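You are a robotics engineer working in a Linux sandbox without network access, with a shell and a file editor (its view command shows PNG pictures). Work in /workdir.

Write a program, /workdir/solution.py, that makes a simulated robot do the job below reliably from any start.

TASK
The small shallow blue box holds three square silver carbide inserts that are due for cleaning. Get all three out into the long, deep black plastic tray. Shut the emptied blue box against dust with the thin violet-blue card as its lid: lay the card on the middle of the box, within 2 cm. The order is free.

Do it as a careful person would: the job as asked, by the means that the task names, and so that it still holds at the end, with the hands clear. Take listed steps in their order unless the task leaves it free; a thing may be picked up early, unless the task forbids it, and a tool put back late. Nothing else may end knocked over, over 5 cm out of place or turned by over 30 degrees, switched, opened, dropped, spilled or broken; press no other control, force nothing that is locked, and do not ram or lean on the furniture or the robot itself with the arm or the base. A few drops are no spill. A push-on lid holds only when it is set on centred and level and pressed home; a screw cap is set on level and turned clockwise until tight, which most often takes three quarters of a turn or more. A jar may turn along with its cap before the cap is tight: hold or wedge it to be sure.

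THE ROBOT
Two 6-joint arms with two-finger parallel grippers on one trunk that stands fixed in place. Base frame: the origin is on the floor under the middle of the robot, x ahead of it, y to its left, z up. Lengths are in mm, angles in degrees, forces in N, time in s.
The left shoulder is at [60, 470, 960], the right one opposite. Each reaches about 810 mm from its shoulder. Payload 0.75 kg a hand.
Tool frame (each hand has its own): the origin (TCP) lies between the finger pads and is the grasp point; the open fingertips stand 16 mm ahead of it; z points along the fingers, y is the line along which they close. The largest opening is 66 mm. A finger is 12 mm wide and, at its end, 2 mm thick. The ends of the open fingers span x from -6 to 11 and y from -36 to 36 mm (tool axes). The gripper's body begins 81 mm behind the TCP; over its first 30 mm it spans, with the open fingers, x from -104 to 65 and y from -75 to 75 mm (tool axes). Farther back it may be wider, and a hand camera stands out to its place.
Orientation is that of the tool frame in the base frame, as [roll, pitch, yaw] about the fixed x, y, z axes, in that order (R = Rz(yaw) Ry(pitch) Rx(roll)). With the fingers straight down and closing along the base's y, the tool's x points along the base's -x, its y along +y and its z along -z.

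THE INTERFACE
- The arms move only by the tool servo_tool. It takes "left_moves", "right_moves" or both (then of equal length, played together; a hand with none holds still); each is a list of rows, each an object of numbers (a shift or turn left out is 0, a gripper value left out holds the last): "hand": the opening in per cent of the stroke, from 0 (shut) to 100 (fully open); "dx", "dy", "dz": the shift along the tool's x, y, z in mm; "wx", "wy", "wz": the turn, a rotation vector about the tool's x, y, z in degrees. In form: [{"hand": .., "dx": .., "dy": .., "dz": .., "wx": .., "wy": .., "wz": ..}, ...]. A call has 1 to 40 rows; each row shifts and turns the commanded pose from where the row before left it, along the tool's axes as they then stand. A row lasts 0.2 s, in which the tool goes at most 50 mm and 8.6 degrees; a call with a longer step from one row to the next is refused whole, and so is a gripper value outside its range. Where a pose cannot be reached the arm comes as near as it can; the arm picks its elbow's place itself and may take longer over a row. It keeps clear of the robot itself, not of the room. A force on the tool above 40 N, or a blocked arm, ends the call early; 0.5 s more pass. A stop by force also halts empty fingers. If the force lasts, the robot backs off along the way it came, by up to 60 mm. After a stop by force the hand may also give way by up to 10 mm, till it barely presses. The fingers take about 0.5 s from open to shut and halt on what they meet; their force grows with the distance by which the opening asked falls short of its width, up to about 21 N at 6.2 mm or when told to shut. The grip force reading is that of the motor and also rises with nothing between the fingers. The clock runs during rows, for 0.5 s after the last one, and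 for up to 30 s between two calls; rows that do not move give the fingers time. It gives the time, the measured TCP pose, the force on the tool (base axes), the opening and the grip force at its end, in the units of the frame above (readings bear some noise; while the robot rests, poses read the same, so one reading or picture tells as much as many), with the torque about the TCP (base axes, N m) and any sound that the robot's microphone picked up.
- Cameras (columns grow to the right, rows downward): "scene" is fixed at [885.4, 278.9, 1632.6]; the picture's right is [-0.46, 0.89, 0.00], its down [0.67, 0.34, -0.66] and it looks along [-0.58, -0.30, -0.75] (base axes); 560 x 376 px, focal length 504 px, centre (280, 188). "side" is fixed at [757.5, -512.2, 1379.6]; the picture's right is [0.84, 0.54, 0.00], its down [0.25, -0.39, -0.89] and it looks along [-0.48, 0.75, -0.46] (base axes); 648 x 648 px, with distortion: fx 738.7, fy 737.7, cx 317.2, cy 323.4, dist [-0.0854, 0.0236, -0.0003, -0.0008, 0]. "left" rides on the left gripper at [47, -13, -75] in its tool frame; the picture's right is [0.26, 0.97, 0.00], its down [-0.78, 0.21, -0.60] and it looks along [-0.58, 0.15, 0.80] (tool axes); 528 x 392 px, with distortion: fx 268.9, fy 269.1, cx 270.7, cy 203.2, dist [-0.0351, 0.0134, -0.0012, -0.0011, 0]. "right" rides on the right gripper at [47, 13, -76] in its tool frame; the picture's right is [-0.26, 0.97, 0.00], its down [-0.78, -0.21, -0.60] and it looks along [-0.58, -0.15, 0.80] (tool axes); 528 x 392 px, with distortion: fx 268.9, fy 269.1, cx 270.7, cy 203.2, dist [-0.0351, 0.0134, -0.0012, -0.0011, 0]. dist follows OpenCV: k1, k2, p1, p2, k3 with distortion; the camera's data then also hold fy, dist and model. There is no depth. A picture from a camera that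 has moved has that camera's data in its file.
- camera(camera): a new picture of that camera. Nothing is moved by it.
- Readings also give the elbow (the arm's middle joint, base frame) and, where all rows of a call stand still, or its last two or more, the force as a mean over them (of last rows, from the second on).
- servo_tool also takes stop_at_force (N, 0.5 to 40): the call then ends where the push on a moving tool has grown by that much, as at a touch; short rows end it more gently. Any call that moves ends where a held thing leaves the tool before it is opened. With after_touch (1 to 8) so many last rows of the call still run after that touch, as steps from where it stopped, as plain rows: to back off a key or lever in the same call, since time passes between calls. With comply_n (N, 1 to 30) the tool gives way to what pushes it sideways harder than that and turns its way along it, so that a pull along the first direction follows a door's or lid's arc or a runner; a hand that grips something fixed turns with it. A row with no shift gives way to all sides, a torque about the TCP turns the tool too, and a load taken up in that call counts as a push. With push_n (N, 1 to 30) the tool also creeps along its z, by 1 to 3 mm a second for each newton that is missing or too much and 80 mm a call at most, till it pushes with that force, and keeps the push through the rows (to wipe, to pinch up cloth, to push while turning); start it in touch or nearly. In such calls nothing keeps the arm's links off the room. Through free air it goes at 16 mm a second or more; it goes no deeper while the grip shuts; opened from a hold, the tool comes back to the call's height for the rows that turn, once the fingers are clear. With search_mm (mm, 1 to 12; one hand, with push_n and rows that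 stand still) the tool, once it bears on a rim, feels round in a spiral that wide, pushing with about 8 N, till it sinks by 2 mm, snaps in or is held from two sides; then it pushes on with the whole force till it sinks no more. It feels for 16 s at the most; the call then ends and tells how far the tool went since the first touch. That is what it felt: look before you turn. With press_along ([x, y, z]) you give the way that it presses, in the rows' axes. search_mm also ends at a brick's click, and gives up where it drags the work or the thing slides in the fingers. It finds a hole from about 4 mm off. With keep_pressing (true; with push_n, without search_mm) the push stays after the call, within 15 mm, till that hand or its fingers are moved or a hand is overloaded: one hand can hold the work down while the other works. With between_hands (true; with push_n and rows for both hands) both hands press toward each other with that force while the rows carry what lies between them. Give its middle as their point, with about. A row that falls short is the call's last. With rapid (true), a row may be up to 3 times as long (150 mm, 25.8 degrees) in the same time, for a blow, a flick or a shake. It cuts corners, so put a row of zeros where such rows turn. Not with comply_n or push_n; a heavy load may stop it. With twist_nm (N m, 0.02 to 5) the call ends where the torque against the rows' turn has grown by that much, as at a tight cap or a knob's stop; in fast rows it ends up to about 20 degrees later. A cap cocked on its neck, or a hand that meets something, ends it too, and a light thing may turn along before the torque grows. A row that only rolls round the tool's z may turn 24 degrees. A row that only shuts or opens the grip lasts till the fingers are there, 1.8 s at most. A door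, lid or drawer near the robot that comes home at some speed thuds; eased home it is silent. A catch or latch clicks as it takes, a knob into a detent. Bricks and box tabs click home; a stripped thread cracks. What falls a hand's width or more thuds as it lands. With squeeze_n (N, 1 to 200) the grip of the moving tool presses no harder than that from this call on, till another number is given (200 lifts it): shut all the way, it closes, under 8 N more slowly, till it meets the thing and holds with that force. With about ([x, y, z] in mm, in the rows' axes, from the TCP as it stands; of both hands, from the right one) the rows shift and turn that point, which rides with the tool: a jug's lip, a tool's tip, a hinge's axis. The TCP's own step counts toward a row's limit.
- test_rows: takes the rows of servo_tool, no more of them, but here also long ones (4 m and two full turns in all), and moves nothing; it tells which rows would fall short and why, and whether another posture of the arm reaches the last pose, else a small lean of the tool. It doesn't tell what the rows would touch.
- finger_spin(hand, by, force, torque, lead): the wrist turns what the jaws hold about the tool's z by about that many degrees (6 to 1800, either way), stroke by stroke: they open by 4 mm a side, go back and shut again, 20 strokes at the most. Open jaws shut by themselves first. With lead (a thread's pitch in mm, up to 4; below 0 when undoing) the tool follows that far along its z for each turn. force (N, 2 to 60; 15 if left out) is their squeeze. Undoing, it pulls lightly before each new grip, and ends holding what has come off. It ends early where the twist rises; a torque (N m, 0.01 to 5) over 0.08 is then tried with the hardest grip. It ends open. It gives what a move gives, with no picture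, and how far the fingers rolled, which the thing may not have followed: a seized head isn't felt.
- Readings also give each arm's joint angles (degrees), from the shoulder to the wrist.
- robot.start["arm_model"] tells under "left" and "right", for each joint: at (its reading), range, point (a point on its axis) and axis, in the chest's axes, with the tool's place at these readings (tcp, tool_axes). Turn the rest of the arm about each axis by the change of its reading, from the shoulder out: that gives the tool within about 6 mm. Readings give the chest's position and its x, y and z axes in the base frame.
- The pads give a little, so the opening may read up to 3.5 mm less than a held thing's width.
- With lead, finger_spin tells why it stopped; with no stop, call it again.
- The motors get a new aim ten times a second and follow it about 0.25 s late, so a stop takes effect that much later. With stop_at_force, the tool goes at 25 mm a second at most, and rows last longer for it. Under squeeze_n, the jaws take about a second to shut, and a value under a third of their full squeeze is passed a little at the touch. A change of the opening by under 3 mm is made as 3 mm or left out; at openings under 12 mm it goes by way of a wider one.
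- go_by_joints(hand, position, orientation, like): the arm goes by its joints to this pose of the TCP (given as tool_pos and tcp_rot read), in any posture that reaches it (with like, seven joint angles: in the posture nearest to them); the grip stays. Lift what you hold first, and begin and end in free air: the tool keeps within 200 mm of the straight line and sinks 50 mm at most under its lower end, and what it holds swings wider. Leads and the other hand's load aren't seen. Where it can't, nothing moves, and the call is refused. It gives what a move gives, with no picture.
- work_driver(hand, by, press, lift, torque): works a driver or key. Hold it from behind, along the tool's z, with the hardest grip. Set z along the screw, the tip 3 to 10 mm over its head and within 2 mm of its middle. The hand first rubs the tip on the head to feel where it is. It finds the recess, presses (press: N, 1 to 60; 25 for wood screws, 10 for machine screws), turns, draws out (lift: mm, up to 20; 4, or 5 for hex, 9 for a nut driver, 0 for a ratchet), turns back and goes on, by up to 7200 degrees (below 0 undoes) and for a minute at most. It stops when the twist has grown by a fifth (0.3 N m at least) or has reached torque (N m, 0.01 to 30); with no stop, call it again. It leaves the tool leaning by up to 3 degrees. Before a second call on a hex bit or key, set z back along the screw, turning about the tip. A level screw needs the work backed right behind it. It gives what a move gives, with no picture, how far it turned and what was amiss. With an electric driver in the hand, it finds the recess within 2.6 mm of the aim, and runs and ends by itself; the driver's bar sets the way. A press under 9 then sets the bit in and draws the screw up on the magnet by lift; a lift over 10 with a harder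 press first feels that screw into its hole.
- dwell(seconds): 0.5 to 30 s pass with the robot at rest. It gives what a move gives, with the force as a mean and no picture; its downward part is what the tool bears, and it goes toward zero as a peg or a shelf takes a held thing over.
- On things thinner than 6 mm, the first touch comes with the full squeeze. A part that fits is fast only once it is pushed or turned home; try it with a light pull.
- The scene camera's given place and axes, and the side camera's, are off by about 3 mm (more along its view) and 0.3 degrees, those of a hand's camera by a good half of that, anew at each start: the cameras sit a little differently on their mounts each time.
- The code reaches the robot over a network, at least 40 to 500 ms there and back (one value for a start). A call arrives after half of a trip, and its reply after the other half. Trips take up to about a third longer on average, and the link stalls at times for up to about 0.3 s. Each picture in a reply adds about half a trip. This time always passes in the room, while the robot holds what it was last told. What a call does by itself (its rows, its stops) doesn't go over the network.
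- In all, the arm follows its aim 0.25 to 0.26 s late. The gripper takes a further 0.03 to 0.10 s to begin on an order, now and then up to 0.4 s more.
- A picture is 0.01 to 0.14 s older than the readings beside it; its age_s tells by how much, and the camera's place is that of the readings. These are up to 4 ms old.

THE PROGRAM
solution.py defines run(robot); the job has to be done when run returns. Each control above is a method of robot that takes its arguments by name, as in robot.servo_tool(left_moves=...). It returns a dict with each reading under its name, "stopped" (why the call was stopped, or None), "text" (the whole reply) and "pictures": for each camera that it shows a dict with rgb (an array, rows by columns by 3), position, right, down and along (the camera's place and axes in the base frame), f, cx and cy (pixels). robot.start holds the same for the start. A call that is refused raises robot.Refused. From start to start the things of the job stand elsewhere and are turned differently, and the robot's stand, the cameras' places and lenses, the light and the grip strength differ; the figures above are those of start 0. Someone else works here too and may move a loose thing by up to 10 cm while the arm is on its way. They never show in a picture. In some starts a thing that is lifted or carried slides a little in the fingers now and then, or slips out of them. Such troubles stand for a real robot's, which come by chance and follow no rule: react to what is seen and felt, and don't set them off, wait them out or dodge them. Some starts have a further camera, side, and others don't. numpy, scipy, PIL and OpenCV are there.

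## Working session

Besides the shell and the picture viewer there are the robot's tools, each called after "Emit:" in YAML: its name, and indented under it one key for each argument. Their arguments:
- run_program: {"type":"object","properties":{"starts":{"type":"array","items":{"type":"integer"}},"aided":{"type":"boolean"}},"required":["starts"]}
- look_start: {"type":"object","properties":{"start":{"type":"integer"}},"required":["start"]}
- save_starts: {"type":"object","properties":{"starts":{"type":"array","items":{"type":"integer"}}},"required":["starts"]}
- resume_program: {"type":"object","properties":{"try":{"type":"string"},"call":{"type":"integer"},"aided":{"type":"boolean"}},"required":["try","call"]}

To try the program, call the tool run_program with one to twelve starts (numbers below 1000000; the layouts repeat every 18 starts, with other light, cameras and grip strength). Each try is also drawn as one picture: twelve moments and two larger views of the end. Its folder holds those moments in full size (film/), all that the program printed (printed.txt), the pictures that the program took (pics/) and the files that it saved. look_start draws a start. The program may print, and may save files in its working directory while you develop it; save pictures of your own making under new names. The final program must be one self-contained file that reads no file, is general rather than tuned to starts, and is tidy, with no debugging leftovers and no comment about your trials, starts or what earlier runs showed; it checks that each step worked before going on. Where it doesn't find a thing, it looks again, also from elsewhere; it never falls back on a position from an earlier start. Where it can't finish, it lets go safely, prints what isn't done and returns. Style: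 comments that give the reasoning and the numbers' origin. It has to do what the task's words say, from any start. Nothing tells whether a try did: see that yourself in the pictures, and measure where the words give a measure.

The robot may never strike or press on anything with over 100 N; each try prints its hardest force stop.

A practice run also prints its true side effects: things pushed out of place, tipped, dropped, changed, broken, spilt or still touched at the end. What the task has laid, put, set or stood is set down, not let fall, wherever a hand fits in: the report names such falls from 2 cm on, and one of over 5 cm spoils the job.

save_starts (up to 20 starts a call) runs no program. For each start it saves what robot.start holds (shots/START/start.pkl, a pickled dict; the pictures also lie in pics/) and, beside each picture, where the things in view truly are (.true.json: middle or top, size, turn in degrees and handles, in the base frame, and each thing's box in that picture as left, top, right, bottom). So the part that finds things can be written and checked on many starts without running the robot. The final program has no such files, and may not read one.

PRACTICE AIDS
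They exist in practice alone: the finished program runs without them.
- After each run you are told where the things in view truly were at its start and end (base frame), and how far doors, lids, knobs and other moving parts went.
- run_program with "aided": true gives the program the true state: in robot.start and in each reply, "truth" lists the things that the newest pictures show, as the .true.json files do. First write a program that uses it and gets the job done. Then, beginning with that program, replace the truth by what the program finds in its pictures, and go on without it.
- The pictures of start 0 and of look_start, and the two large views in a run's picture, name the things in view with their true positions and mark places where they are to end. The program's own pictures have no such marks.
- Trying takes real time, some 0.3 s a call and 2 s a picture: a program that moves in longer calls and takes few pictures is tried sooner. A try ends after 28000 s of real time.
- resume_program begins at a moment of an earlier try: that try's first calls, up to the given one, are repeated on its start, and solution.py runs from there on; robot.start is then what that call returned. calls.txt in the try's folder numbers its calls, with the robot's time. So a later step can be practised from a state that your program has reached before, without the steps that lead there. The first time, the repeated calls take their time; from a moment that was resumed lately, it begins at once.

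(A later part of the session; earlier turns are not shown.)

```bash
cd /workdir; cat > summ.py <<'E'
import pickle,json,sys,glob
import numpy as np
for s in sorted(int(p.split('/')[1]) for p in glob.glob('shots/*')):
    d=pickle.load(open(f'shots/{s}/start.pkl','rb'))
    t=json.load(open(f'shots/{s}/pics/000_scene.true.json'))['things']
    print('==',s,list(d['pictures']), 'chest',d['chest position'],'L',d['left_tool_pos'],d['left_tcp_rot'],'R',d['right_tool_pos'],d['right_tcp_rot'],'sh',d['arm_model']['left']['point'][1],d['arm_model']['right']['point'][1])
    p=d['pictures']['scene']; print('   scene',p['position'],p['along'],p['f'],p['rgb'].shape, p.get('dist'), 'hand',d['pictures']['left']['f'],d['pictures']['left']['rgb'].shape)
    for x in sorted(t,key=lambda x:x['name']):
        print('   ',x['name'],x['centre'],x['size'],x['yaw'],x['tilt'],x['foot_top_z'],'box' in x)
E
python3 summ.py
```

```text
== 0 ['scene', 'right', 'left', 'side'] chest [-0.1, 0.0, 959.9] L [291.5, 202.0, 1136.5] [179.7, -0.4, -180.0] R [278.6, -81.2, 1134.7] [-179.4, -0.4, -179.9] sh [60.0, 470.0, 0.0] [60.0, -470.0, 0.0]
   scene [ 885.4  278.9 1632.6] [-0.5846 -0.2999 -0.7539] 503.6 (376, 560, 3) None hand 268.9 (392, 528, 3)
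    beech blank [474.0, -230.0, 900.0] [120.0, 60.0, 40.0] -85.0 0 [880.0, 920.0] True
    carbide insert [440.0, 6.0, 885.0] [15.0, 15.0, 2.0] -90.0 0 [884.0, 886.0] True
    carbide insert [445.0, 45.0, 885.0] [15.0, 15.0, 2.0] -90.0 0 [884.0, 886.0] True
    carbide insert [440.0, 30.0, 885.0] [15.0, 15.0, 2.0] -90.0 0 [884.0, 886.0] True
    diamond hone card [528.0, 228.0, 882.0] [96.0, 54.0, 4.0] -90.0 0 [880.0, 884.0] True
    green wet grinder trough [560.0, 30.0, 914.0] [108.0, 250.0, 69.0] 0.0 0 [880.0, 949.0] True
    insert tray [440.0, 30.0, 888.0] [85.0, 60.0, 16.0] -90.0 0 [880.0, 896.0] True
    wax tin [604.0, -250.0, 899.0] [89.0, 89.0, 38.0] -90.0 0 [880.0, 918.0] True
    wax tin lid [604.0, -250.0, 916.0] [88.0, 87.0, 10.0] -90.0 0 [911.0, 921.0] True
== 1 ['scene', 'right', 'left', 'side'] chest [0.0, -0.2, 960.1] L [286.4, 208.9, 1136.3] [179.6, -0.3, 179.9] R [280.5, -74.6, 1134.3] [-179.4, -0.4, 180.0] sh [60.0, 470.0, 0.0] [60.0, -470.0, 0.0]
   scene [ 781.8  -24.2 1668.1] [-0.5502  0.1605 -0.8195] 501.1 (376, 560, 3) None hand 268.9 (392, 528, 3)
    beech blank [374.0, -230.0, 900.0] [120.0, 60.0, 40.0] -85.0 0 [880.0, 920.0] True
    carbide insert [340.0, 6.0, 885.0] [15.0, 15.0, 2.0] -90.0 0 [884.0, 886.0] True
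    carbide insert [345.0, 45.0, 885.0] [15.0, 15.0, 2.0] -90.0 0 [884.0, 886.0] True
    carbide insert [340.0, 30.0, 885.0] [15.0, 15.0, 2.0] -90.0 0 [884.0, 886.0] True
    diamond hone card [415.0, 254.0, 882.0] [96.0, 54.0, 4.0] -90.0 0 [880.0, 884.0] True
    green wet grinder trough [460.0, 30.0, 914.0] [108.0, 250.0, 69.0] 0.0 0 [880.0, 949.0] True
    helical cutterhead [579.0, 480.0, 923.0] [250.0, 66.0, 65.0] -90.0 0 [891.0, 956.0] True
    insert tray [340.0, 30.0, 888.0] [85.0, 60.0, 16.0] -90.0 0 [880.0, 896.0] True
    polishing block [584.0, 140.0, 896.0] [70.0, 50.0, 32.0] -5.0 0 [880.0, 912.0] True
    sanding block [584.0, -150.0, 895.0] [110.0, 62.0, 30.0] -5.0 0 [880.0, 910.0] True
    star wrench [690.0, 260.0, 889.0] [80.0, 120.0, 20.0] -90.0 1 [878.0, 900.0] True
    walnut panel [609.0, 10.0, 889.0] [140.0, 120.0, 18.0] -90.0 0 [880.0, 898.0] True
    wax tin [504.0, -250.0, 899.0] [89.0, 89.0, 38.0] -90.0 0 [880.0, 918.0] True
    wax tin lid [504.0, -250.0, 916.0] [88.0, 87.0, 10.0] -90.0 0 [911.0, 921.0] True
    worn carbide insert [579.0, 470.0, 954.0] [15.0, 15.0, 2.0] -108.0 0 [952.0, 955.0] True
== 2 ['scene', 'right', 'left', 'side'] chest [-0.0, -0.1, 959.8] L [301.0, 469.9, 1158.3] [-180.0, -0.3, -179.8] R [276.0, -222.7, 1136.4] [-179.6, -0.3, 180.0] sh [60.0, 470.0, 0.0] [60.0, -470.0, 0.0]
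   scene [-228.7 -310.3 1714.1] [ 0.5811  0.3942 -0.7119] 516.5 (376, 560, 3) None hand 268.9 (392, 528, 3)
    beech blank [324.0, -380.0, 900.0] [120.0, 60.0, 40.0] -85.0 0 [880.0, 920.0] True
    carbide insert [290.0, -144.0, 885.0] [15.0, 15.0, 2.0] -90.0 0 [884.0, 886.0] True
    carbide insert [295.0, -105.0, 885.0] [15.0, 15.0, 2.0] -90.0 0 [884.0, 886.0] True
    carbide insert [290.0, -120.0, 885.0] [15.0, 15.0, 2.0] -90.0 0 [884.0, 886.0] True
    cutterhead cradle [529.0, 320.0, 903.0] [280.0, 84.0, 46.0] -90.0 0 [880.0, 926.0] True
    diamond hone card [249.0, -2.0, 882.0] [96.0, 54.0, 4.0] -90.0 0 [880.0, 884.0] True
    green wet grinder trough [410.0, -120.0, 914.0] [108.0, 250.0, 69.0] 0.0 0 [880.0, 949.0] True
    helical cutterhead [529.0, 330.0, 923.0] [250.0, 66.0, 65.0] -90.0 0 [891.0, 956.0] True
    insert screw [529.0, 320.0, 951.0] [10.0, 10.0, 8.0] -90.0 0 [948.0, 955.0] False
    insert tray [290.0, -120.0, 888.0] [85.0, 60.0, 16.0] -90.0 0 [880.0, 896.0] True
    sanding block [534.0, -300.0, 895.0] [110.0, 62.0, 30.0] -5.0 0 [880.0, 910.0] True
    walnut panel [559.0, -140.0, 889.0] [140.0, 120.0, 18.0] -90.0 0 [880.0, 898.0] True
    waterstone [524.0, 610.0, 898.0] [220.0, 80.0, 36.0] -90.0 0 [880.0, 916.0] True
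    wax tin [454.0, -400.0, 899.0] [89.0, 89.0, 38.0] -90.0 0 [880.0, 918.0] True
    wax tin lid [454.0, -400.0, 916.0] [88.0, 87.0, 10.0] -90.0 0 [911.0, 921.0] True
    worn carbide insert [529.0, 320.0, 954.0] [15.0, 15.0, 2.0] -108.0 0 [952.0, 955.0] False
== 3 ['scene', 'right', 'left', 'side'] chest [0.1, -0.1, 960.1] L [265.7, 116.4, 1134.7] [179.3, -0.4, 179.9] R [267.5, -111.2, 1135.0] [-179.5, -0.4, -179.9] sh [60.0, 470.0, 0.0] [60.0, -470.0, 0.0]
   scene [ 979.3  359.9 1390.2] [-0.762  -0.4648 -0.4509] 514.3 (376, 560, 3) None hand 268.9 (392, 528, 3)
    beech blank [424.0, -280.0, 900.0] [120.0, 60.0, 40.0] -85.0 0 [880.0, 920.0] True
    carbide insert [390.0, -44.0, 885.0] [15.0, 15.0, 2.0] -90.0 0 [884.0, 886.0] True
    carbide insert [395.0, -5.0, 885.0] [15.0, 15.0, 2.0] -90.0 0 [884.0, 886.0] False
    carbide insert [390.0, -20.0, 885.0] [15.0, 15.0, 2.0] -90.0 0 [884.0, 886.0] True
    diamond hone card [455.0, 177.0, 882.0] [96.0, 54.0, 4.0] -90.0 0 [880.0, 884.0] True
    green wet grinder trough [518.0, -24.0, 914.0] [108.0, 250.0, 69.0] 179.0 0 [880.0, 949.0] True
    insert tray [390.0, -20.0, 888.0] [85.0, 60.0, 16.0] -90.0 0 [880.0, 896.0] True
    polishing block [634.0, 90.0, 896.0] [70.0, 50.0, 32.0] -5.0 0 [880.0, 912.0] True
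    sanding block [634.0, -200.0, 895.0] [110.0, 62.0, 30.0] -5.0 0 [880.0, 910.0] True
    wax tin [554.0, -300.0, 899.0] [89.0, 89.0, 38.0] -90.0 0 [880.0, 918.0] True
    wax tin lid [554.0, -300.0, 916.0] [88.0, 87.0, 10.0] -90.0 0 [911.0, 921.0] True
== 4 ['scene', 'right', 'left', 'side'] chest [-0.0, -0.2, 959.8] L [289.2, 205.1, 1136.1] [179.6, -0.4, -180.0] R [300.5, -470.0, 1158.0] [179.9, -0.5, -180.0] sh [60.0, 470.0, 0.0] [60.0, -470.0, 0.0]
   scene [-202.5  552.  1335.2] [ 0.6278 -0.6613 -0.4105] 516.5 (376, 560, 3) None hand 268.9 (392, 528, 3)
    beech blank [374.0, -230.0, 900.0] [120.0, 60.0, 40.0] -85.0 0 [880.0, 920.0] True
    carbide insert [340.0, 6.0, 885.0] [15.0, 15.0, 2.0] -90.0 0 [884.0, 886.0] True
    carbide insert [345.0, 45.0, 885.0] [15.0, 15.0, 2.0] -90.0 0 [884.0, 886.0] True
    carbide insert [340.0, 30.0, 885.0] [15.0, 15.0, 2.0] -90.0 0 [884.0, 886.0] True
    diamond hone card [316.0, 207.0, 882.0] [96.0, 54.0, 4.0] -90.0 0 [880.0, 884.0] True
    green wet grinder trough [451.0, 133.0, 914.0] [108.0, 250.0, 69.0] 177.0 0 [880.0, 949.0] True
    insert tray [340.0, 30.0, 888.0] [85.0, 60.0, 16.0] -90.0 0 [880.0, 896.0] True
    polishing block [584.0, 140.0, 896.0] [70.0, 50.0, 32.0] -5.0 0 [880.0, 912.0] True
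    star wrench [690.0, 260.0, 889.0] [80.0, 120.0, 20.0] -90.0 1 [878.0, 900.0] False
    wax tin [504.0, -250.0, 899.0] [89.0, 89.0, 38.0] -90.0 0 [880.0, 918.0] True
    wax tin lid [504.0, -250.0, 916.0] [88.0, 87.0, 10.0] -90.0 0 [911.0, 921.0] True
    wooden mallet [494.0, -410.0, 910.0] [307.0, 115.0, 61.0] 2.0 0 [880.0, 941.0] True
== 5 ['scene', 'right', 'left', 'side'] chest [-0.1, -0.0, 959.9] L [293.0, 199.3, 1136.1] [179.6, -0.4, 179.9] R [284.9, -57.3, 1136.6] [-179.5, -0.2, -180.0] sh [60.0, 470.0, 0.0] [60.0, -470.0, 0.0]
   scene [ 800.4 -394.5 1450.3] [-0.5393  0.6235 -0.5661] 492.5 (376, 560, 3) None hand 268.9 (392, 528, 3)
    beech blank [474.0, -230.0, 900.0] [120.0, 60.0, 40.0] -85.0 0 [880.0, 920.0] True
    carbide insert [440.0, 6.0, 885.0] [15.0, 15.0, 2.0] -90.0 0 [884.0, 886.0] True
    carbide insert [445.0, 45.0, 885.0] [15.0, 15.0, 2.0] -90.0 0 [884.0, 886.0] True
    carbide insert [440.0, 30.0, 885.0] [15.0, 15.0, 2.0] -90.0 0 [884.0, 886.0] True
    diamond hone card [457.0, 178.0, 882.0] [96.0, 54.0, 4.0] -90.0 0 [880.0, 884.0] True
    green wet grinder trough [562.0, 111.0, 914.0] [108.0, 250.0, 69.0] -176.0 0 [880.0, 949.0] True
    insert tray [440.0, 30.0, 888.0] [85.0, 60.0, 16.0] -90.0 0 [880.0, 896.0] True
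    wax tin lid [604.0, -250.0, 916.0] [88.0, 87.0, 10.0] -90.0 0 [911.0, 921.0] False
== 6 ['scene', 'right', 'left', 'side'] chest [-0.1, -0.1, 959.8] L [258.6, 131.6, 1162.8] [179.5, -0.3, 179.9] R [278.0, -83.4, 1134.4] [-179.3, -0.4, -179.9] sh [60.0, 470.0, 0.0] [60.0, -470.0, 0.0]
   scene [ 231.7  766.5 1259. ] [ 0.1593 -0.9494 -0.2707] 486.9 (376, 560, 3) None hand 268.9 (392, 528, 3)
    beech blank [424.0, -280.0, 900.0] [120.0, 60.0, 40.0] -85.0 0 [880.0, 920.0] True
    carbide insert [390.0, -44.0, 885.0] [15.0, 15.0, 2.0] -90.0 0 [884.0, 886.0] True
    carbide insert [395.0, -5.0, 885.0] [15.0, 15.0, 2.0] -90.0 0 [884.0, 886.0] False
    carbide insert [390.0, -20.0, 885.0] [15.0, 15.0, 2.0] -90.0 0 [884.0, 886.0] True
    diamond hone card [515.0, 173.0, 882.0] [96.0, 54.0, 4.0] -90.0 0 [880.0, 884.0] True
    green wet grinder trough [510.0, -20.0, 914.0] [108.0, 250.0, 69.0] 0.0 0 [880.0, 949.0] True
    insert tray [390.0, -20.0, 888.0] [85.0, 60.0, 16.0] -90.0 0 [880.0, 896.0] True
    sanding block [634.0, -200.0, 895.0] [110.0, 62.0, 30.0] -5.0 0 [880.0, 910.0] True
    wax tin [554.0, -300.0, 899.0] [89.0, 89.0, 38.0] -90.0 0 [880.0, 918.0] True
    wax tin lid [554.0, -300.0, 916.0] [88.0, 87.0, 10.0] -90.0 0 [911.0, 921.0] True
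== 7 ['scene', 'right', 'left', 'side'] chest [-0.2, 0.0, 960.0] L [272.7, 99.7, 1135.2] [179.5, -0.4, 179.9] R [268.1, -111.1, 1135.0] [-179.4, -0.3, 180.0] sh [60.0, 470.0, 0.0] [60.0, -470.0, 0.0]
   scene [ 785.4 -359.8 1556.1] [-0.5364  0.4333 -0.7242] 516.5 (376, 560, 3) None hand 268.9 (392, 528, 3)
    beech blank [374.0, -330.0, 900.0] [120.0, 60.0, 40.0] -85.0 0 [880.0, 920.0] True
    carbide insert [340.0, -94.0, 885.0] [15.0, 15.0, 2.0] -90.0 0 [884.0, 886.0] True
    carbide insert [345.0, -55.0, 885.0] [15.0, 15.0, 2.0] -90.0 0 [884.0, 886.0] True
    carbide insert [340.0, -70.0, 885.0] [15.0, 15.0, 2.0] -90.0 0 [884.0, 886.0] True
    diamond hone card [369.0, 154.0, 882.0] [96.0, 54.0, 4.0] -90.0 0 [880.0, 884.0] True
    green wet grinder trough [460.0, -70.0, 914.0] [108.0, 250.0, 69.0] 0.0 0 [880.0, 949.0] True
    insert tray [340.0, -70.0, 888.0] [85.0, 60.0, 16.0] -90.0 0 [880.0, 896.0] True
    polishing block [584.0, 40.0, 896.0] [70.0, 50.0, 32.0] -5.0 0 [880.0, 912.0] True
    sanding block [584.0, -250.0, 895.0] [110.0, 62.0, 30.0] -5.0 0 [880.0, 910.0] False
    star wrench [690.0, 160.0, 889.0] [80.0, 120.0, 20.0] -90.0 1 [878.0, 900.0] True
    walnut panel [609.0, -90.0, 889.0] [140.0, 120.0, 18.0] -90.0 0 [880.0, 898.0] True
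    wax tin [504.0, -350.0, 899.0] [89.0, 89.0, 38.0] -90.0 0 [880.0, 918.0] False
    wax tin lid [504.0, -350.0, 916.0] [88.0, 87.0, 10.0] -90.0 0 [911.0, 921.0] False
    worn carbide insert [579.0, 370.0, 954.0] [15.0, 15.0, 2.0] -108.0 0 [952.0, 955.0] True
== 8 ['scene', 'right', 'left', 'side'] chest [-0.1, -0.1, 960.0] L [270.3, 107.1, 1134.6] [179.3, -0.4, -180.0] R [264.8, -117.4, 1135.6] [-179.4, -0.5, -179.9] sh [60.0, 470.0, 0.0] [60.0, -470.0, 0.0]
   scene [ 625.8 -507.5 1521.1] [-0.427   0.6099 -0.6676] 494.6 (376, 560, 3) None hand 268.9 (392, 528, 3)
    beech blank [374.0, -280.0, 900.0] [120.0, 60.0, 40.0] -85.0 0 [880.0, 920.0] True
    carbide insert [340.0, -44.0, 885.0] [15.0, 15.0, 2.0] -90.0 0 [884.0, 886.0] True
    carbide insert [345.0, -5.0, 885.0] [15.0, 15.0, 2.0] -90.0 0 [884.0, 886.0] True
    carbide insert [340.0, -20.0, 885.0] [15.0, 15.0, 2.0] -90.0 0 [884.0, 886.0] True
    diamond hone card [328.0, 175.0, 882.0] [96.0, 54.0, 4.0] -90.0 0 [880.0, 884.0] True
    green wet grinder trough [448.0, -39.0, 914.0] [108.0, 250.0, 69.0] -177.0 0 [880.0, 949.0] True
    insert tray [340.0, -20.0, 888.0] [85.0, 60.0, 16.0] -90.0 0 [880.0, 896.0] True
    polishing block [584.0, 90.0, 896.0] [70.0, 50.0, 32.0] -5.0 0 [880.0, 912.0] True
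    sanding block [584.0, -200.0, 895.0] [110.0, 62.0, 30.0] -5.0 0 [880.0, 910.0] True
    walnut panel [609.0, -40.0, 889.0] [140.0, 120.0, 18.0] -90.0 0 [880.0, 898.0] True
    wax tin [504.0, -300.0, 899.0] [89.0, 89.0, 38.0] -90.0 0 [880.0, 918.0] False
    wax tin lid [504.0, -300.0, 916.0] [88.0, 87.0, 10.0] -90.0 0 [911.0, 921.0] False
== 9 ['scene', 'right', 'left', 'side'] chest [-0.0, 0.2, 959.9] L [281.3, 215.0, 1157.2] [179.6, -0.4, 179.9] R [280.5, -75.1, 1135.0] [-179.4, -0.3, -180.0] sh [60.0, 470.0, 0.0] [60.0, -470.0, 0.0]
   scene [ 294.2 -336.9 1707.4] [ 0.0737  0.5625 -0.8235] 516.5 (376, 560, 3) None hand 268.9 (392, 528, 3)
    beech blank [424.0, -230.0, 900.0] [120.0, 60.0, 40.0] -85.0 0 [880.0, 920.0] False
    carbide insert [390.0, 6.0, 885.0] [15.0, 15.0, 2.0] -90.0 0 [884.0, 886.0] True
    carbide insert [395.0, 45.0, 885.0] [15.0, 15.0, 2.0] -90.0 0 [884.0, 886.0] True
    carbide insert [390.0, 30.0, 885.0] [15.0, 15.0, 2.0] -90.0 0 [884.0, 886.0] True
    diamond hone card [481.0, 255.0, 882.0] [96.0, 54.0, 4.0] -90.0 0 [880.0, 884.0] True
    green wet grinder trough [510.0, 30.0, 914.0] [108.0, 250.0, 69.0] 0.0 0 [880.0, 949.0] True
    insert tray [390.0, 30.0, 888.0] [85.0, 60.0, 16.0] -90.0 0 [880.0, 896.0] True
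    polishing block [634.0, 140.0, 896.0] [70.0, 50.0, 32.0] -5.0 0 [880.0, 912.0] True
    sanding block [634.0, -150.0, 895.0] [110.0, 62.0, 30.0] -5.0 0 [880.0, 910.0] True
    wax tin [554.0, -250.0, 899.0] [89.0, 89.0, 38.0] -90.0 0 [880.0, 918.0] False
    wax tin lid [554.0, -250.0, 916.0] [88.0, 87.0, 10.0] -90.0 0 [911.0, 921.0] False
== 10 ['scene', 'right', 'left', 'side'] chest [0.1, 0.1, 960.0] L [309.9, 172.7, 1135.9] [179.6, -0.3, -180.0] R [259.8, -129.2, 1135.4] [-179.4, -0.3, -179.9] sh [60.0, 470.0, 0.0] [60.0, -470.0, 0.0]
   scene [ 909.1 -327.9 1439.8] [-0.7237  0.4061 -0.5579] 474.4 (376, 560, 3) None hand 268.9 (392, 528, 3)
    beech blank [424.0, -280.0, 900.0] [120.0, 60.0, 40.0] -85.0 0 [880.0, 920.0] True
    carbide insert [390.0, -44.0, 885.0] [15.0, 15.0, 2.0] -90.0 0 [884.0, 886.0] True
    carbide insert [395.0, -5.0, 885.0] [15.0, 15.0, 2.0] -90.0 0 [884.0, 886.0] True
    carbide insert [390.0, -20.0, 885.0] [15.0, 15.0, 2.0] -90.0 0 [884.0, 886.0] True
    diamond hone card [382.0, 107.0, 882.0] [96.0, 54.0, 4.0] -90.0 0 [880.0, 884.0] True
    green wet grinder trough [510.0, -20.0, 914.0] [108.0, 250.0, 69.0] 0.0 0 [880.0, 949.0] True
    insert tray [390.0, -20.0, 888.0] [85.0, 60.0, 16.0] -90.0 0 [880.0, 896.0] True
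    polishing block [634.0, 90.0, 896.0] [70.0, 50.0, 32.0] -5.0 0 [880.0, 912.0] True
    wax tin [554.0, -300.0, 899.0] [89.0, 89.0, 38.0] -90.0 0 [880.0, 918.0] False
    wax tin lid [554.0, -300.0, 916.0] [88.0, 87.0, 10.0] -90.0 0 [911.0, 921.0] True
== 11 ['scene', 'right', 'left', 'side'] chest [-0.1, -0.1, 960.0] L [269.2, 108.8, 1135.7] [179.5, -0.4, 179.9] R [279.7, -78.2, 1135.2] [-179.4, -0.3, -180.0] sh [60.0, 470.0, 0.0] [60.0, -470.0, 0.0]
   scene [ 765.8  334.8 1633.8] [-0.5411 -0.4187 -0.7294] 516.5 (376, 560, 3) None hand 268.9 (392, 528, 3)
    beech blank [424.0, -280.0, 900.0] [120.0, 60.0, 40.0] -85.0 0 [880.0, 920.0] True
    carbide insert [390.0, -44.0, 885.0] [15.0, 15.0, 2.0] -90.0 0 [884.0, 886.0] True
    carbide insert [395.0, -5.0, 885.0] [15.0, 15.0, 2.0] -90.0 0 [884.0, 886.0] True
    carbide insert [390.0, -20.0, 885.0] [15.0, 15.0, 2.0] -90.0 0 [884.0, 886.0] True
    diamond hone card [355.0, 151.0, 882.0] [96.0, 54.0, 4.0] -90.0 0 [880.0, 884.0] True
    green wet grinder trough [510.0, -20.0, 914.0] [108.0, 250.0, 69.0] 0.0 0 [880.0, 949.0] True
    insert tray [390.0, -20.0, 888.0] [85.0, 60.0, 16.0] -90.0 0 [880.0, 896.0] True
    polishing block [634.0, 90.0, 896.0] [70.0, 50.0, 32.0] -5.0 0 [880.0, 912.0] False
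    sanding block [634.0, -200.0, 895.0] [110.0, 62.0, 30.0] -5.0 0 [880.0, 910.0] True
    wax tin [554.0, -300.0, 899.0] [89.0, 89.0, 38.0] -90.0 0 [880.0, 918.0] True
    wax tin lid [554.0, -300.0, 916.0] [88.0, 87.0, 10.0] -90.0 0 [911.0, 921.0] True
== 12 ['scene', 'right', 'left', 'side'] chest [0.1, -0.1, 960.0] L [270.8, 105.3, 1135.0] [179.5, -0.5, 179.9] R [260.0, -127.7, 1135.8] [-179.5, -0.3, -180.0] sh [60.0, 470.0, 0.0] [60.0, -470.0, 0.0]
   scene [ 671.3  291.4 1699.6] [-0.3403 -0.3876 -0.8567] 485.0 (376, 560, 3) None hand 268.9 (392, 528, 3)
    beech blank [424.0, -330.0, 900.0] [120.0, 60.0, 40.0] -85.0 0 [880.0, 920.0] True
    carbide insert [390.0, -94.0, 885.0] [15.0, 15.0, 2.0] -90.0 0 [884.0, 886.0] True
    carbide insert [395.0, -55.0, 885.0] [15.0, 15.0, 2.0] -90.0 0 [884.0, 886.0] True
    carbide insert [390.0, -70.0, 885.0] [15.0, 15.0, 2.0] -90.0 0 [884.0, 886.0] True
    diamond hone card [537.0, 118.0, 882.0] [96.0, 54.0, 4.0] -90.0 0 [880.0, 884.0] True
    green wet grinder trough [510.0, -70.0, 914.0] [108.0, 250.0, 69.0] 0.0 0 [880.0, 949.0] True
    insert tray [390.0, -70.0, 888.0] [85.0, 60.0, 16.0] -90.0 0 [880.0, 896.0] True
    polishing block [634.0, 40.0, 896.0] [70.0, 50.0, 32.0] -5.0 0 [880.0, 912.0] True
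    wax tin [554.0, -350.0, 899.0] [89.0, 89.0, 38.0] -90.0 0 [880.0, 918.0] True
    wax tin lid [554.0, -350.0, 916.0] [88.0, 87.0, 10.0] -90.0 0 [911.0, 921.0] True
== 13 ['scene', 'right', 'left', 'side'] chest [0.0, 0.2, 960.1] L [290.0, 203.6, 1167.0] [179.7, -0.5, 179.9] R [282.1, -68.2, 1134.5] [-179.3, -0.3, -179.9] sh [60.0, 470.0, 0.0] [60.0, -470.0, 0.0]
   scene [ 592.2 -459.2 1547.3] [-0.3259  0.6358 -0.6997] 516.5 (376, 560, 3) None hand 268.9 (392, 528, 3)
    beech blank [424.0, -230.0, 900.0] [120.0, 60.0, 40.0] -85.0 0 [880.0, 920.0] True
    carbide insert [390.0, 6.0, 885.0] [15.0, 15.0, 2.0] -90.0 0 [884.0, 886.0] True
    carbide insert [395.0, 45.0, 885.0] [15.0, 15.0, 2.0] -90.0 0 [884.0, 886.0] True
    carbide insert [390.0, 30.0, 885.0] [15.0, 15.0, 2.0] -90.0 0 [884.0, 886.0] True
    diamond hone card [399.0, 181.0, 882.0] [96.0, 54.0, 4.0] -90.0 0 [880.0, 884.0] True
    green wet grinder trough [510.0, 43.0, 914.0] [108.0, 250.0, 69.0] -2.0 0 [880.0, 949.0] True
    insert tray [390.0, 30.0, 888.0] [85.0, 60.0, 16.0] -90.0 0 [880.0, 896.0] True
    polishing block [634.0, 140.0, 896.0] [70.0, 50.0, 32.0] -5.0 0 [880.0, 912.0] True
    sanding block [634.0, -150.0, 895.0] [110.0, 62.0, 30.0] -5.0 0 [880.0, 910.0] False
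    wax tin [554.0, -250.0, 899.0] [89.0, 89.0, 38.0] -90.0 0 [880.0, 918.0] False
    wax tin lid [554.0, -250.0, 916.0] [88.0, 87.0, 10.0] -90.0 0 [911.0, 921.0] False
== 14 ['scene', 'right', 'left', 'side'] chest [-0.0, 0.0, 959.9] L [319.3, 271.1, 1136.0] [179.6, -0.4, -180.0] R [300.8, -469.5, 1158.1] [-180.0, -0.4, -179.9] sh [60.0, 470.0, 0.0] [60.0, -470.0, 0.0]
   scene [-380.   453.9 1283.8] [ 0.7906 -0.5434 -0.2822] 516.5 (376, 560, 3) None hand 268.9 (392, 528, 3)
    beech blank [374.0, -230.0, 900.0] [120.0, 60.0, 40.0] -85.0 0 [880.0, 920.0] True
    carbide insert [340.0, 6.0, 885.0] [15.0, 15.0, 2.0] -90.0 0 [884.0, 886.0] True
    carbide insert [345.0, 45.0, 885.0] [15.0, 15.0, 2.0] -90.0 0 [884.0, 886.0] True
    carbide insert [340.0, 30.0, 885.0] [15.0, 15.0, 2.0] -90.0 0 [884.0, 886.0] True
    cutterhead cradle [579.0, 470.0, 903.0] [280.0, 84.0, 46.0] -90.0 0 [880.0, 926.0] True
    diamond hone card [303.0, 252.0, 882.0] [96.0, 54.0, 4.0] -90.0 0 [880.0, 884.0] True
    green wet grinder trough [461.0, 58.0, 914.0] [108.0, 250.0, 69.0] -2.0 0 [880.0, 949.0] True
    helical cutterhead [579.0, 480.0, 923.0] [250.0, 66.0, 65.0] -90.0 0 [891.0, 956.0] True
    insert tray [340.0, 30.0, 888.0] [85.0, 60.0, 16.0] -90.0 0 [880.0, 896.0] True
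    polishing block [584.0, 140.0, 896.0] [70.0, 50.0, 32.0] -5.0 0 [880.0, 912.0] True
    star wrench [690.0, 260.0, 889.0] [80.0, 120.0, 20.0] -90.0 1 [878.0, 900.0] True
    wax tin [504.0, -250.0, 899.0] [89.0, 89.0, 38.0] -90.0 0 [880.0, 918.0] True
    wax tin lid [504.0, -250.0, 916.0] [88.0, 87.0, 10.0] -90.0 0 [911.0, 921.0] True
    wooden mallet [494.0, -410.0, 910.0] [307.0, 115.0, 61.0] 2.0 0 [880.0, 941.0] True
    worn carbide insert [579.0, 470.0, 954.0] [15.0, 15.0, 2.0] -108.0 0 [952.0, 955.0] False
== 15 ['scene', 'right', 'left', 'side'] chest [0.0, 0.1, 959.9] L [259.1, 130.7, 1135.4] [179.3, -0.3, 179.9] R [282.0, -69.0, 1134.2] [-179.3, -0.4, -179.9] sh [60.0, 470.0, 0.0] [60.0, -470.0, 0.0]
   scene [ 679.6 -538.  1356.1] [-0.438   0.7934 -0.4228] 476.1 (376, 560, 3) None hand 268.9 (392, 528, 3)
    beech blank [424.0, -230.0, 900.0] [120.0, 60.0, 40.0] -85.0 0 [880.0, 920.0] True
    carbide insert [390.0, 6.0, 885.0] [15.0, 15.0, 2.0] -90.0 0 [884.0, 886.0] True
    carbide insert [395.0, 45.0, 885.0] [15.0, 15.0, 2.0] -90.0 0 [884.0, 886.0] True
    carbide insert [390.0, 30.0, 885.0] [15.0, 15.0, 2.0] -90.0 0 [884.0, 886.0] True
    diamond hone card [521.0, 232.0, 882.0] [96.0, 54.0, 4.0] -90.0 0 [880.0, 884.0] True
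    green wet grinder trough [510.0, 30.0, 914.0] [108.0, 250.0, 69.0] 0.0 0 [880.0, 949.0] True
    insert tray [390.0, 30.0, 888.0] [85.0, 60.0, 16.0] -90.0 0 [880.0, 896.0] True
    polishing block [634.0, 140.0, 896.0] [70.0, 50.0, 32.0] -5.0 0 [880.0, 912.0] True
    sanding block [634.0, -150.0, 895.0] [110.0, 62.0, 30.0] -5.0 0 [880.0, 910.0] False
    wax tin [554.0, -250.0, 899.0] [89.0, 89.0, 38.0] -90.0 0 [880.0, 918.0] False
    wax tin lid [554.0, -250.0, 916.0] [88.0, 87.0, 10.0] -90.0 0 [911.0, 921.0] False
== 16 ['scene', 'right', 'left', 'side'] chest [0.2, -0.0, 960.2] L [269.8, 106.8, 1134.9] [179.5, -0.4, 179.9] R [267.7, -111.3, 1135.2] [-179.4, -0.3, 180.0] sh [60.0, 470.0, 0.0] [60.0, -470.0, 0.0]
   scene [  92.2  716.4 1246.2] [ 0.5006 -0.8332 -0.2349] 516.5 (376, 560, 3) None hand 268.9 (392, 528, 3)
    beech blank [474.0, -280.0, 900.0] [120.0, 60.0, 40.0] -85.0 0 [880.0, 920.0] True
    carbide insert [440.0, -44.0, 885.0] [15.0, 15.0, 2.0] -90.0 0 [884.0, 886.0] True
    carbide insert [445.0, -5.0, 885.0] [15.0, 15.0, 2.0] -90.0 0 [884.0, 886.0] True
    carbide insert [440.0, -20.0, 885.0] [15.0, 15.0, 2.0] -90.0 0 [884.0, 886.0] True
    diamond hone card [553.0, 179.0, 882.0] [96.0, 54.0, 4.0] -90.0 0 [880.0, 884.0] True
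    green wet grinder trough [560.0, -20.0, 914.0] [108.0, 250.0, 69.0] 0.0 0 [880.0, 949.0] True
    insert tray [440.0, -20.0, 888.0] [85.0, 60.0, 16.0] -90.0 0 [880.0, 896.0] True
    wax tin lid [604.0, -300.0, 916.0] [88.0, 87.0, 10.0] -90.0 0 [911.0, 921.0] True
== 17 ['scene', 'right', 'left', 'side'] chest [0.0, 0.1, 960.1] L [302.4, 185.6, 1158.9] [179.4, -0.4, -180.0] R [281.4, -72.8, 1134.6] [-179.3, -0.3, -179.9] sh [60.0, 470.0, 0.0] [60.0, -470.0, 0.0]
   scene [ 536.9 -479.7 1588.9] [-0.2309  0.627  -0.744 ] 516.5 (376, 560, 3) None hand 268.9 (392, 528, 3)
    beech blank [424.0, -280.0, 900.0] [120.0, 60.0, 40.0] -85.0 0 [880.0, 920.0] True
    carbide insert [390.0, -44.0, 885.0] [15.0, 15.0, 2.0] -90.0 0 [884.0, 886.0] True
    carbide insert [395.0, -5.0, 885.0] [15.0, 15.0, 2.0] -90.0 0 [884.0, 886.0] True
    carbide insert [390.0, -20.0, 885.0] [15.0, 15.0, 2.0] -90.0 0 [884.0, 886.0] True
    diamond hone card [515.0, 198.0, 882.0] [96.0, 54.0, 4.0] -90.0 0 [880.0, 884.0] True
    green wet grinder trough [490.0, -13.0, 914.0] [108.0, 250.0, 69.0] -178.0 0 [880.0, 949.0] True
    insert tray [390.0, -20.0, 888.0] [85.0, 60.0, 16.0] -90.0 0 [880.0, 896.0] True
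    polishing block [634.0, 90.0, 896.0] [70.0, 50.0, 32.0] -5.0 0 [880.0, 912.0] True
    sanding block [634.0, -200.0, 895.0] [110.0, 62.0, 30.0] -5.0 0 [880.0, 910.0] False
    wax tin [554.0, -300.0, 899.0] [89.0, 89.0, 38.0] -90.0 0 [880.0, 918.0] False
    wax tin lid [554.0, -300.0, 916.0] [88.0, 87.0, 10.0] -90.0 0 [911.0, 921.0] False
```

```bash
cd /workdir; python3 -c "
import cv2,numpy as np
ims=[cv2.resize(cv2.imread(f'shots/{s}/pics/000_scene.png'),(560,376)) for s in range(18)]
for i,im in enumerate(ims): cv2.putText(im,str(i),(5,25),0,0.9,(0,255,255),2)
for k in range(2):
    cv2.imwrite(f'pics/m_scene{k}.png',np.vstack([np.hstack(ims[9*k+3*r:9*k+3*r+3]) for r in range(3)]))
"; python3 -c "import cv2,scipy,numpy;print(cv2.__version__,scipy.__version__,numpy.__version__)"
```

```text
4.12.0 1.16.1 2.3.5
```

View /workdir/pics/m_scene0.png

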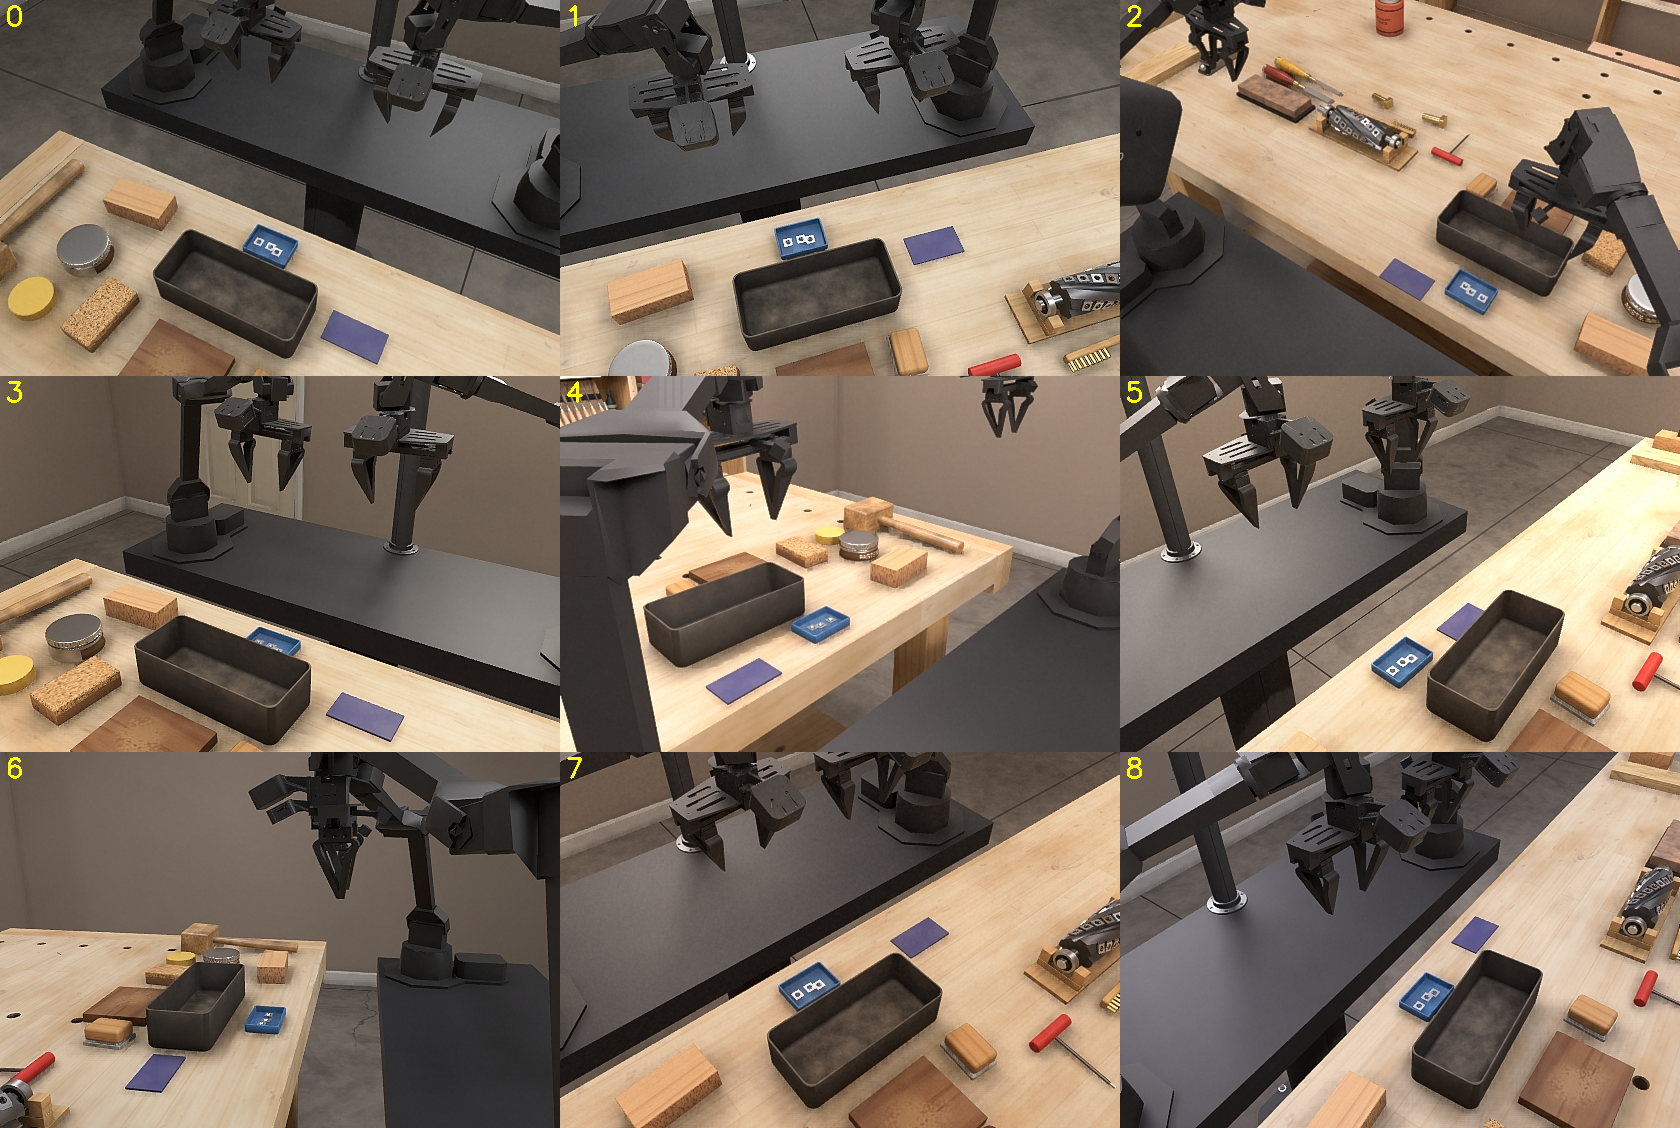

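View /workdir/pics/m_scene1.png

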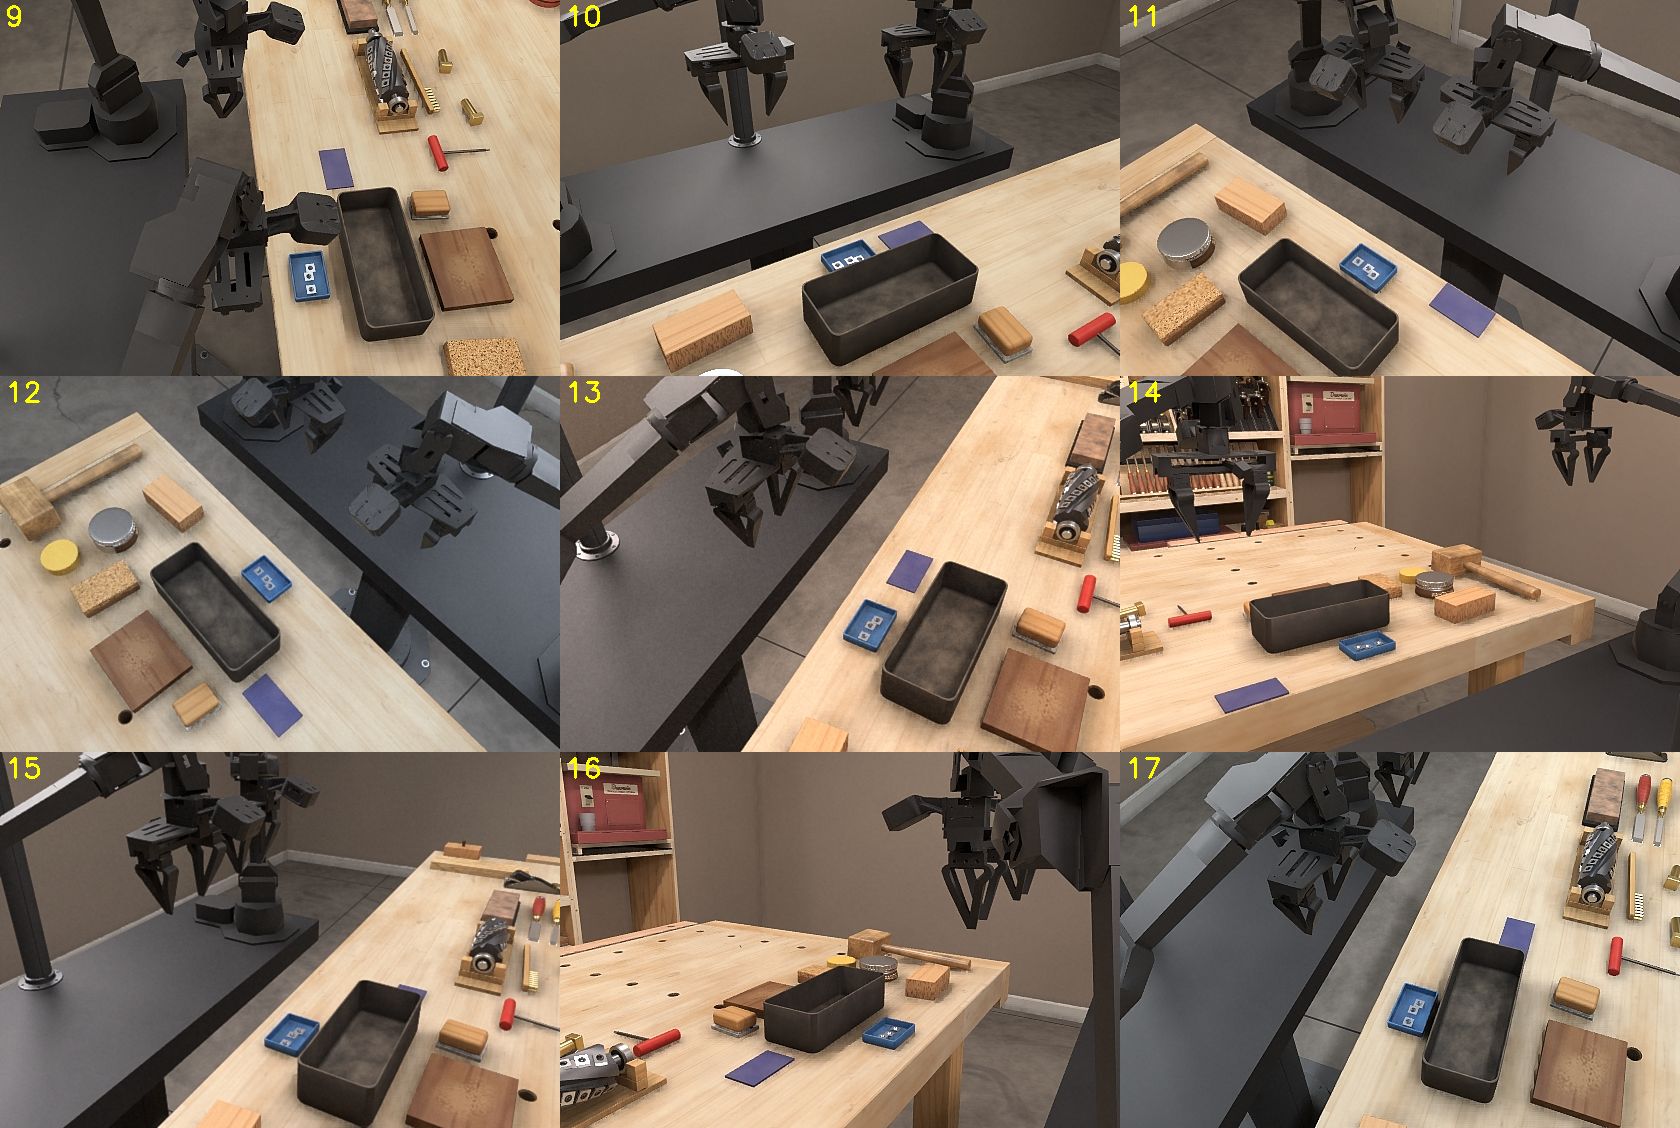

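```bash
cd /workdir; mkdir -p dev; cat > dev/base.py <<'E'
import numpy as np, cv2, pickle, time
from scipy.spatial.transform import Rotation as Rot

def rpy(v): return Rot.from_euler('xyz', v, degrees=True).as_matrix()
def rv(v): return Rot.from_rotvec(np.radians(v)).as_matrix()
def rvec(R): return np.degrees(Rot.from_matrix(R).as_rotvec())
def tool_R(yaw, lean):
    """yaw: direction of tool x in the base plane; lean>0 turns the fingers toward tool -x"""
    c,s=np.cos(np.radians(yaw)),np.sin(np.radians(yaw))
    x=np.array([c,s,0.]); z=np.array([0,0,-1.]); y=np.cross(z,x)
    return np.column_stack([x,y,z])@rv([0,-lean,0])
LOG=[]
def keep(name,args,r):
    LOG.append((name,args,r)); return r
def dump(): pickle.dump(LOG,open('log.pkl','wb'))
class Arm:
    def __init__(s,robot,side):
        s.robot=robot; s.side=side; s.read(robot.start)
        s.cp=s.p.copy(); s.cR=s.R.copy()
    def read(s,r):
        s.r=r; s.p=np.array(r[s.side+'_tool_pos'],float); s.R=rpy(r[s.side+'_tcp_rot'])
        s.F=np.array(r[s.side+'_ft_force']); s.open=r[s.side+'_opening']
    def rows(s,rows,**k):
        r=s.robot.servo_tool(**{s.side+'_moves':rows},**k); keep('servo',(rows,k),r); s.read(r); return r
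    def go(s,p,R=None,hand=None,step=25.,still=0,**k):
        p=np.array(p,float); R=s.cR if R is None else R
        w=rvec(s.cR.T@R); n=int(max(1,np.ceil(np.linalg.norm(p-s.cp)/step),np.ceil(np.linalg.norm(w)/6)))
        rows=[]; Rc=s.cR
        for i in range(n):
            d=Rc.T@(p-s.cp)/n
            row=dict(dx=d[0],dy=d[1],dz=d[2],wx=w[0]/n,wy=w[1]/n,wz=w[2]/n)
            row={a:float(b) for a,b in row.items()}
            if hand is not None: row['hand']=hand
            rows.append(row); Rc=Rc@rv(w/n)
        rows+= [dict(dx=0.)]*still
        r=s.rows(rows,**k); s.cp=p; s.cR=R
        s.say(); return r
    def say(s):
        r=s.r
        print('t %.1f cmd'%r['t'],np.round(s.cp,1),'err',np.round(s.p-s.cp,1),'rot',np.round(rvec(s.R@s.cR.T),1),'F',s.F,'op',s.open,r[s.side+'_grip_force'],'q',r[s.side+'_joint angles'],r['stopped'],list(r.get('pictures',{})))
    def pic(s,*cams):
        for c in cams or (s.side,):
            r=keep('camera',c,s.robot.camera(camera=c))
        return r
E
cat > dev/exp1.py <<'E'
def run(robot):
    keep('start',None,robot.start)
    try:
        L=Arm(robot,'left')
        r=L.go(L.cp); print(r['text']); print([k for k in r])
        L.go(L.cp); L.go(L.cp)
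        r=L.pic(); print(r['text']); print([k for k in r])
        R=tool_R(90,15)
        L.go([340,40,1050],R)
        L.pic()
        L.go([340,30,980],R)
        L.pic('left','scene','side')
        L.go([340,30,940],R,hand=40)
        L.pic()
        for d in ([1,0,0],[1,0,0],[1,0,0],[1,0,0],[-1,0,0],[-1,0,0],[-1,0,0],[-1,0,0],[-1,0,0],[-1,0,0],[0,1,0],[0,1,0],[0,1,0],[0,1,0],[0,-1,0],[0,-1,0],[0,-1,0],[0,-1,0],[0,0,1],[0,0,1],[0,0,1],[0,0,1],[0,0,-1],[0,0,-1],[0,0,-1],[0,0,-1]):
            L.go(L.cp+np.array(d)*1.5)
        L.go([340,30,1000],R,hand=0)
        L.pic()
        R=tool_R(-90,-15)
        L.go([340,30,1000],tool_R(180,0),hand=100)
        L.go([340,30,1000],R,hand=100)
        L.pic()
        L.go([340,30,940],R,hand=40)
        L.pic('left','scene','side')
    finally:
        dump()
E
cat dev/base.py dev/exp1.py > solution.py
```

```text
(no output)
```

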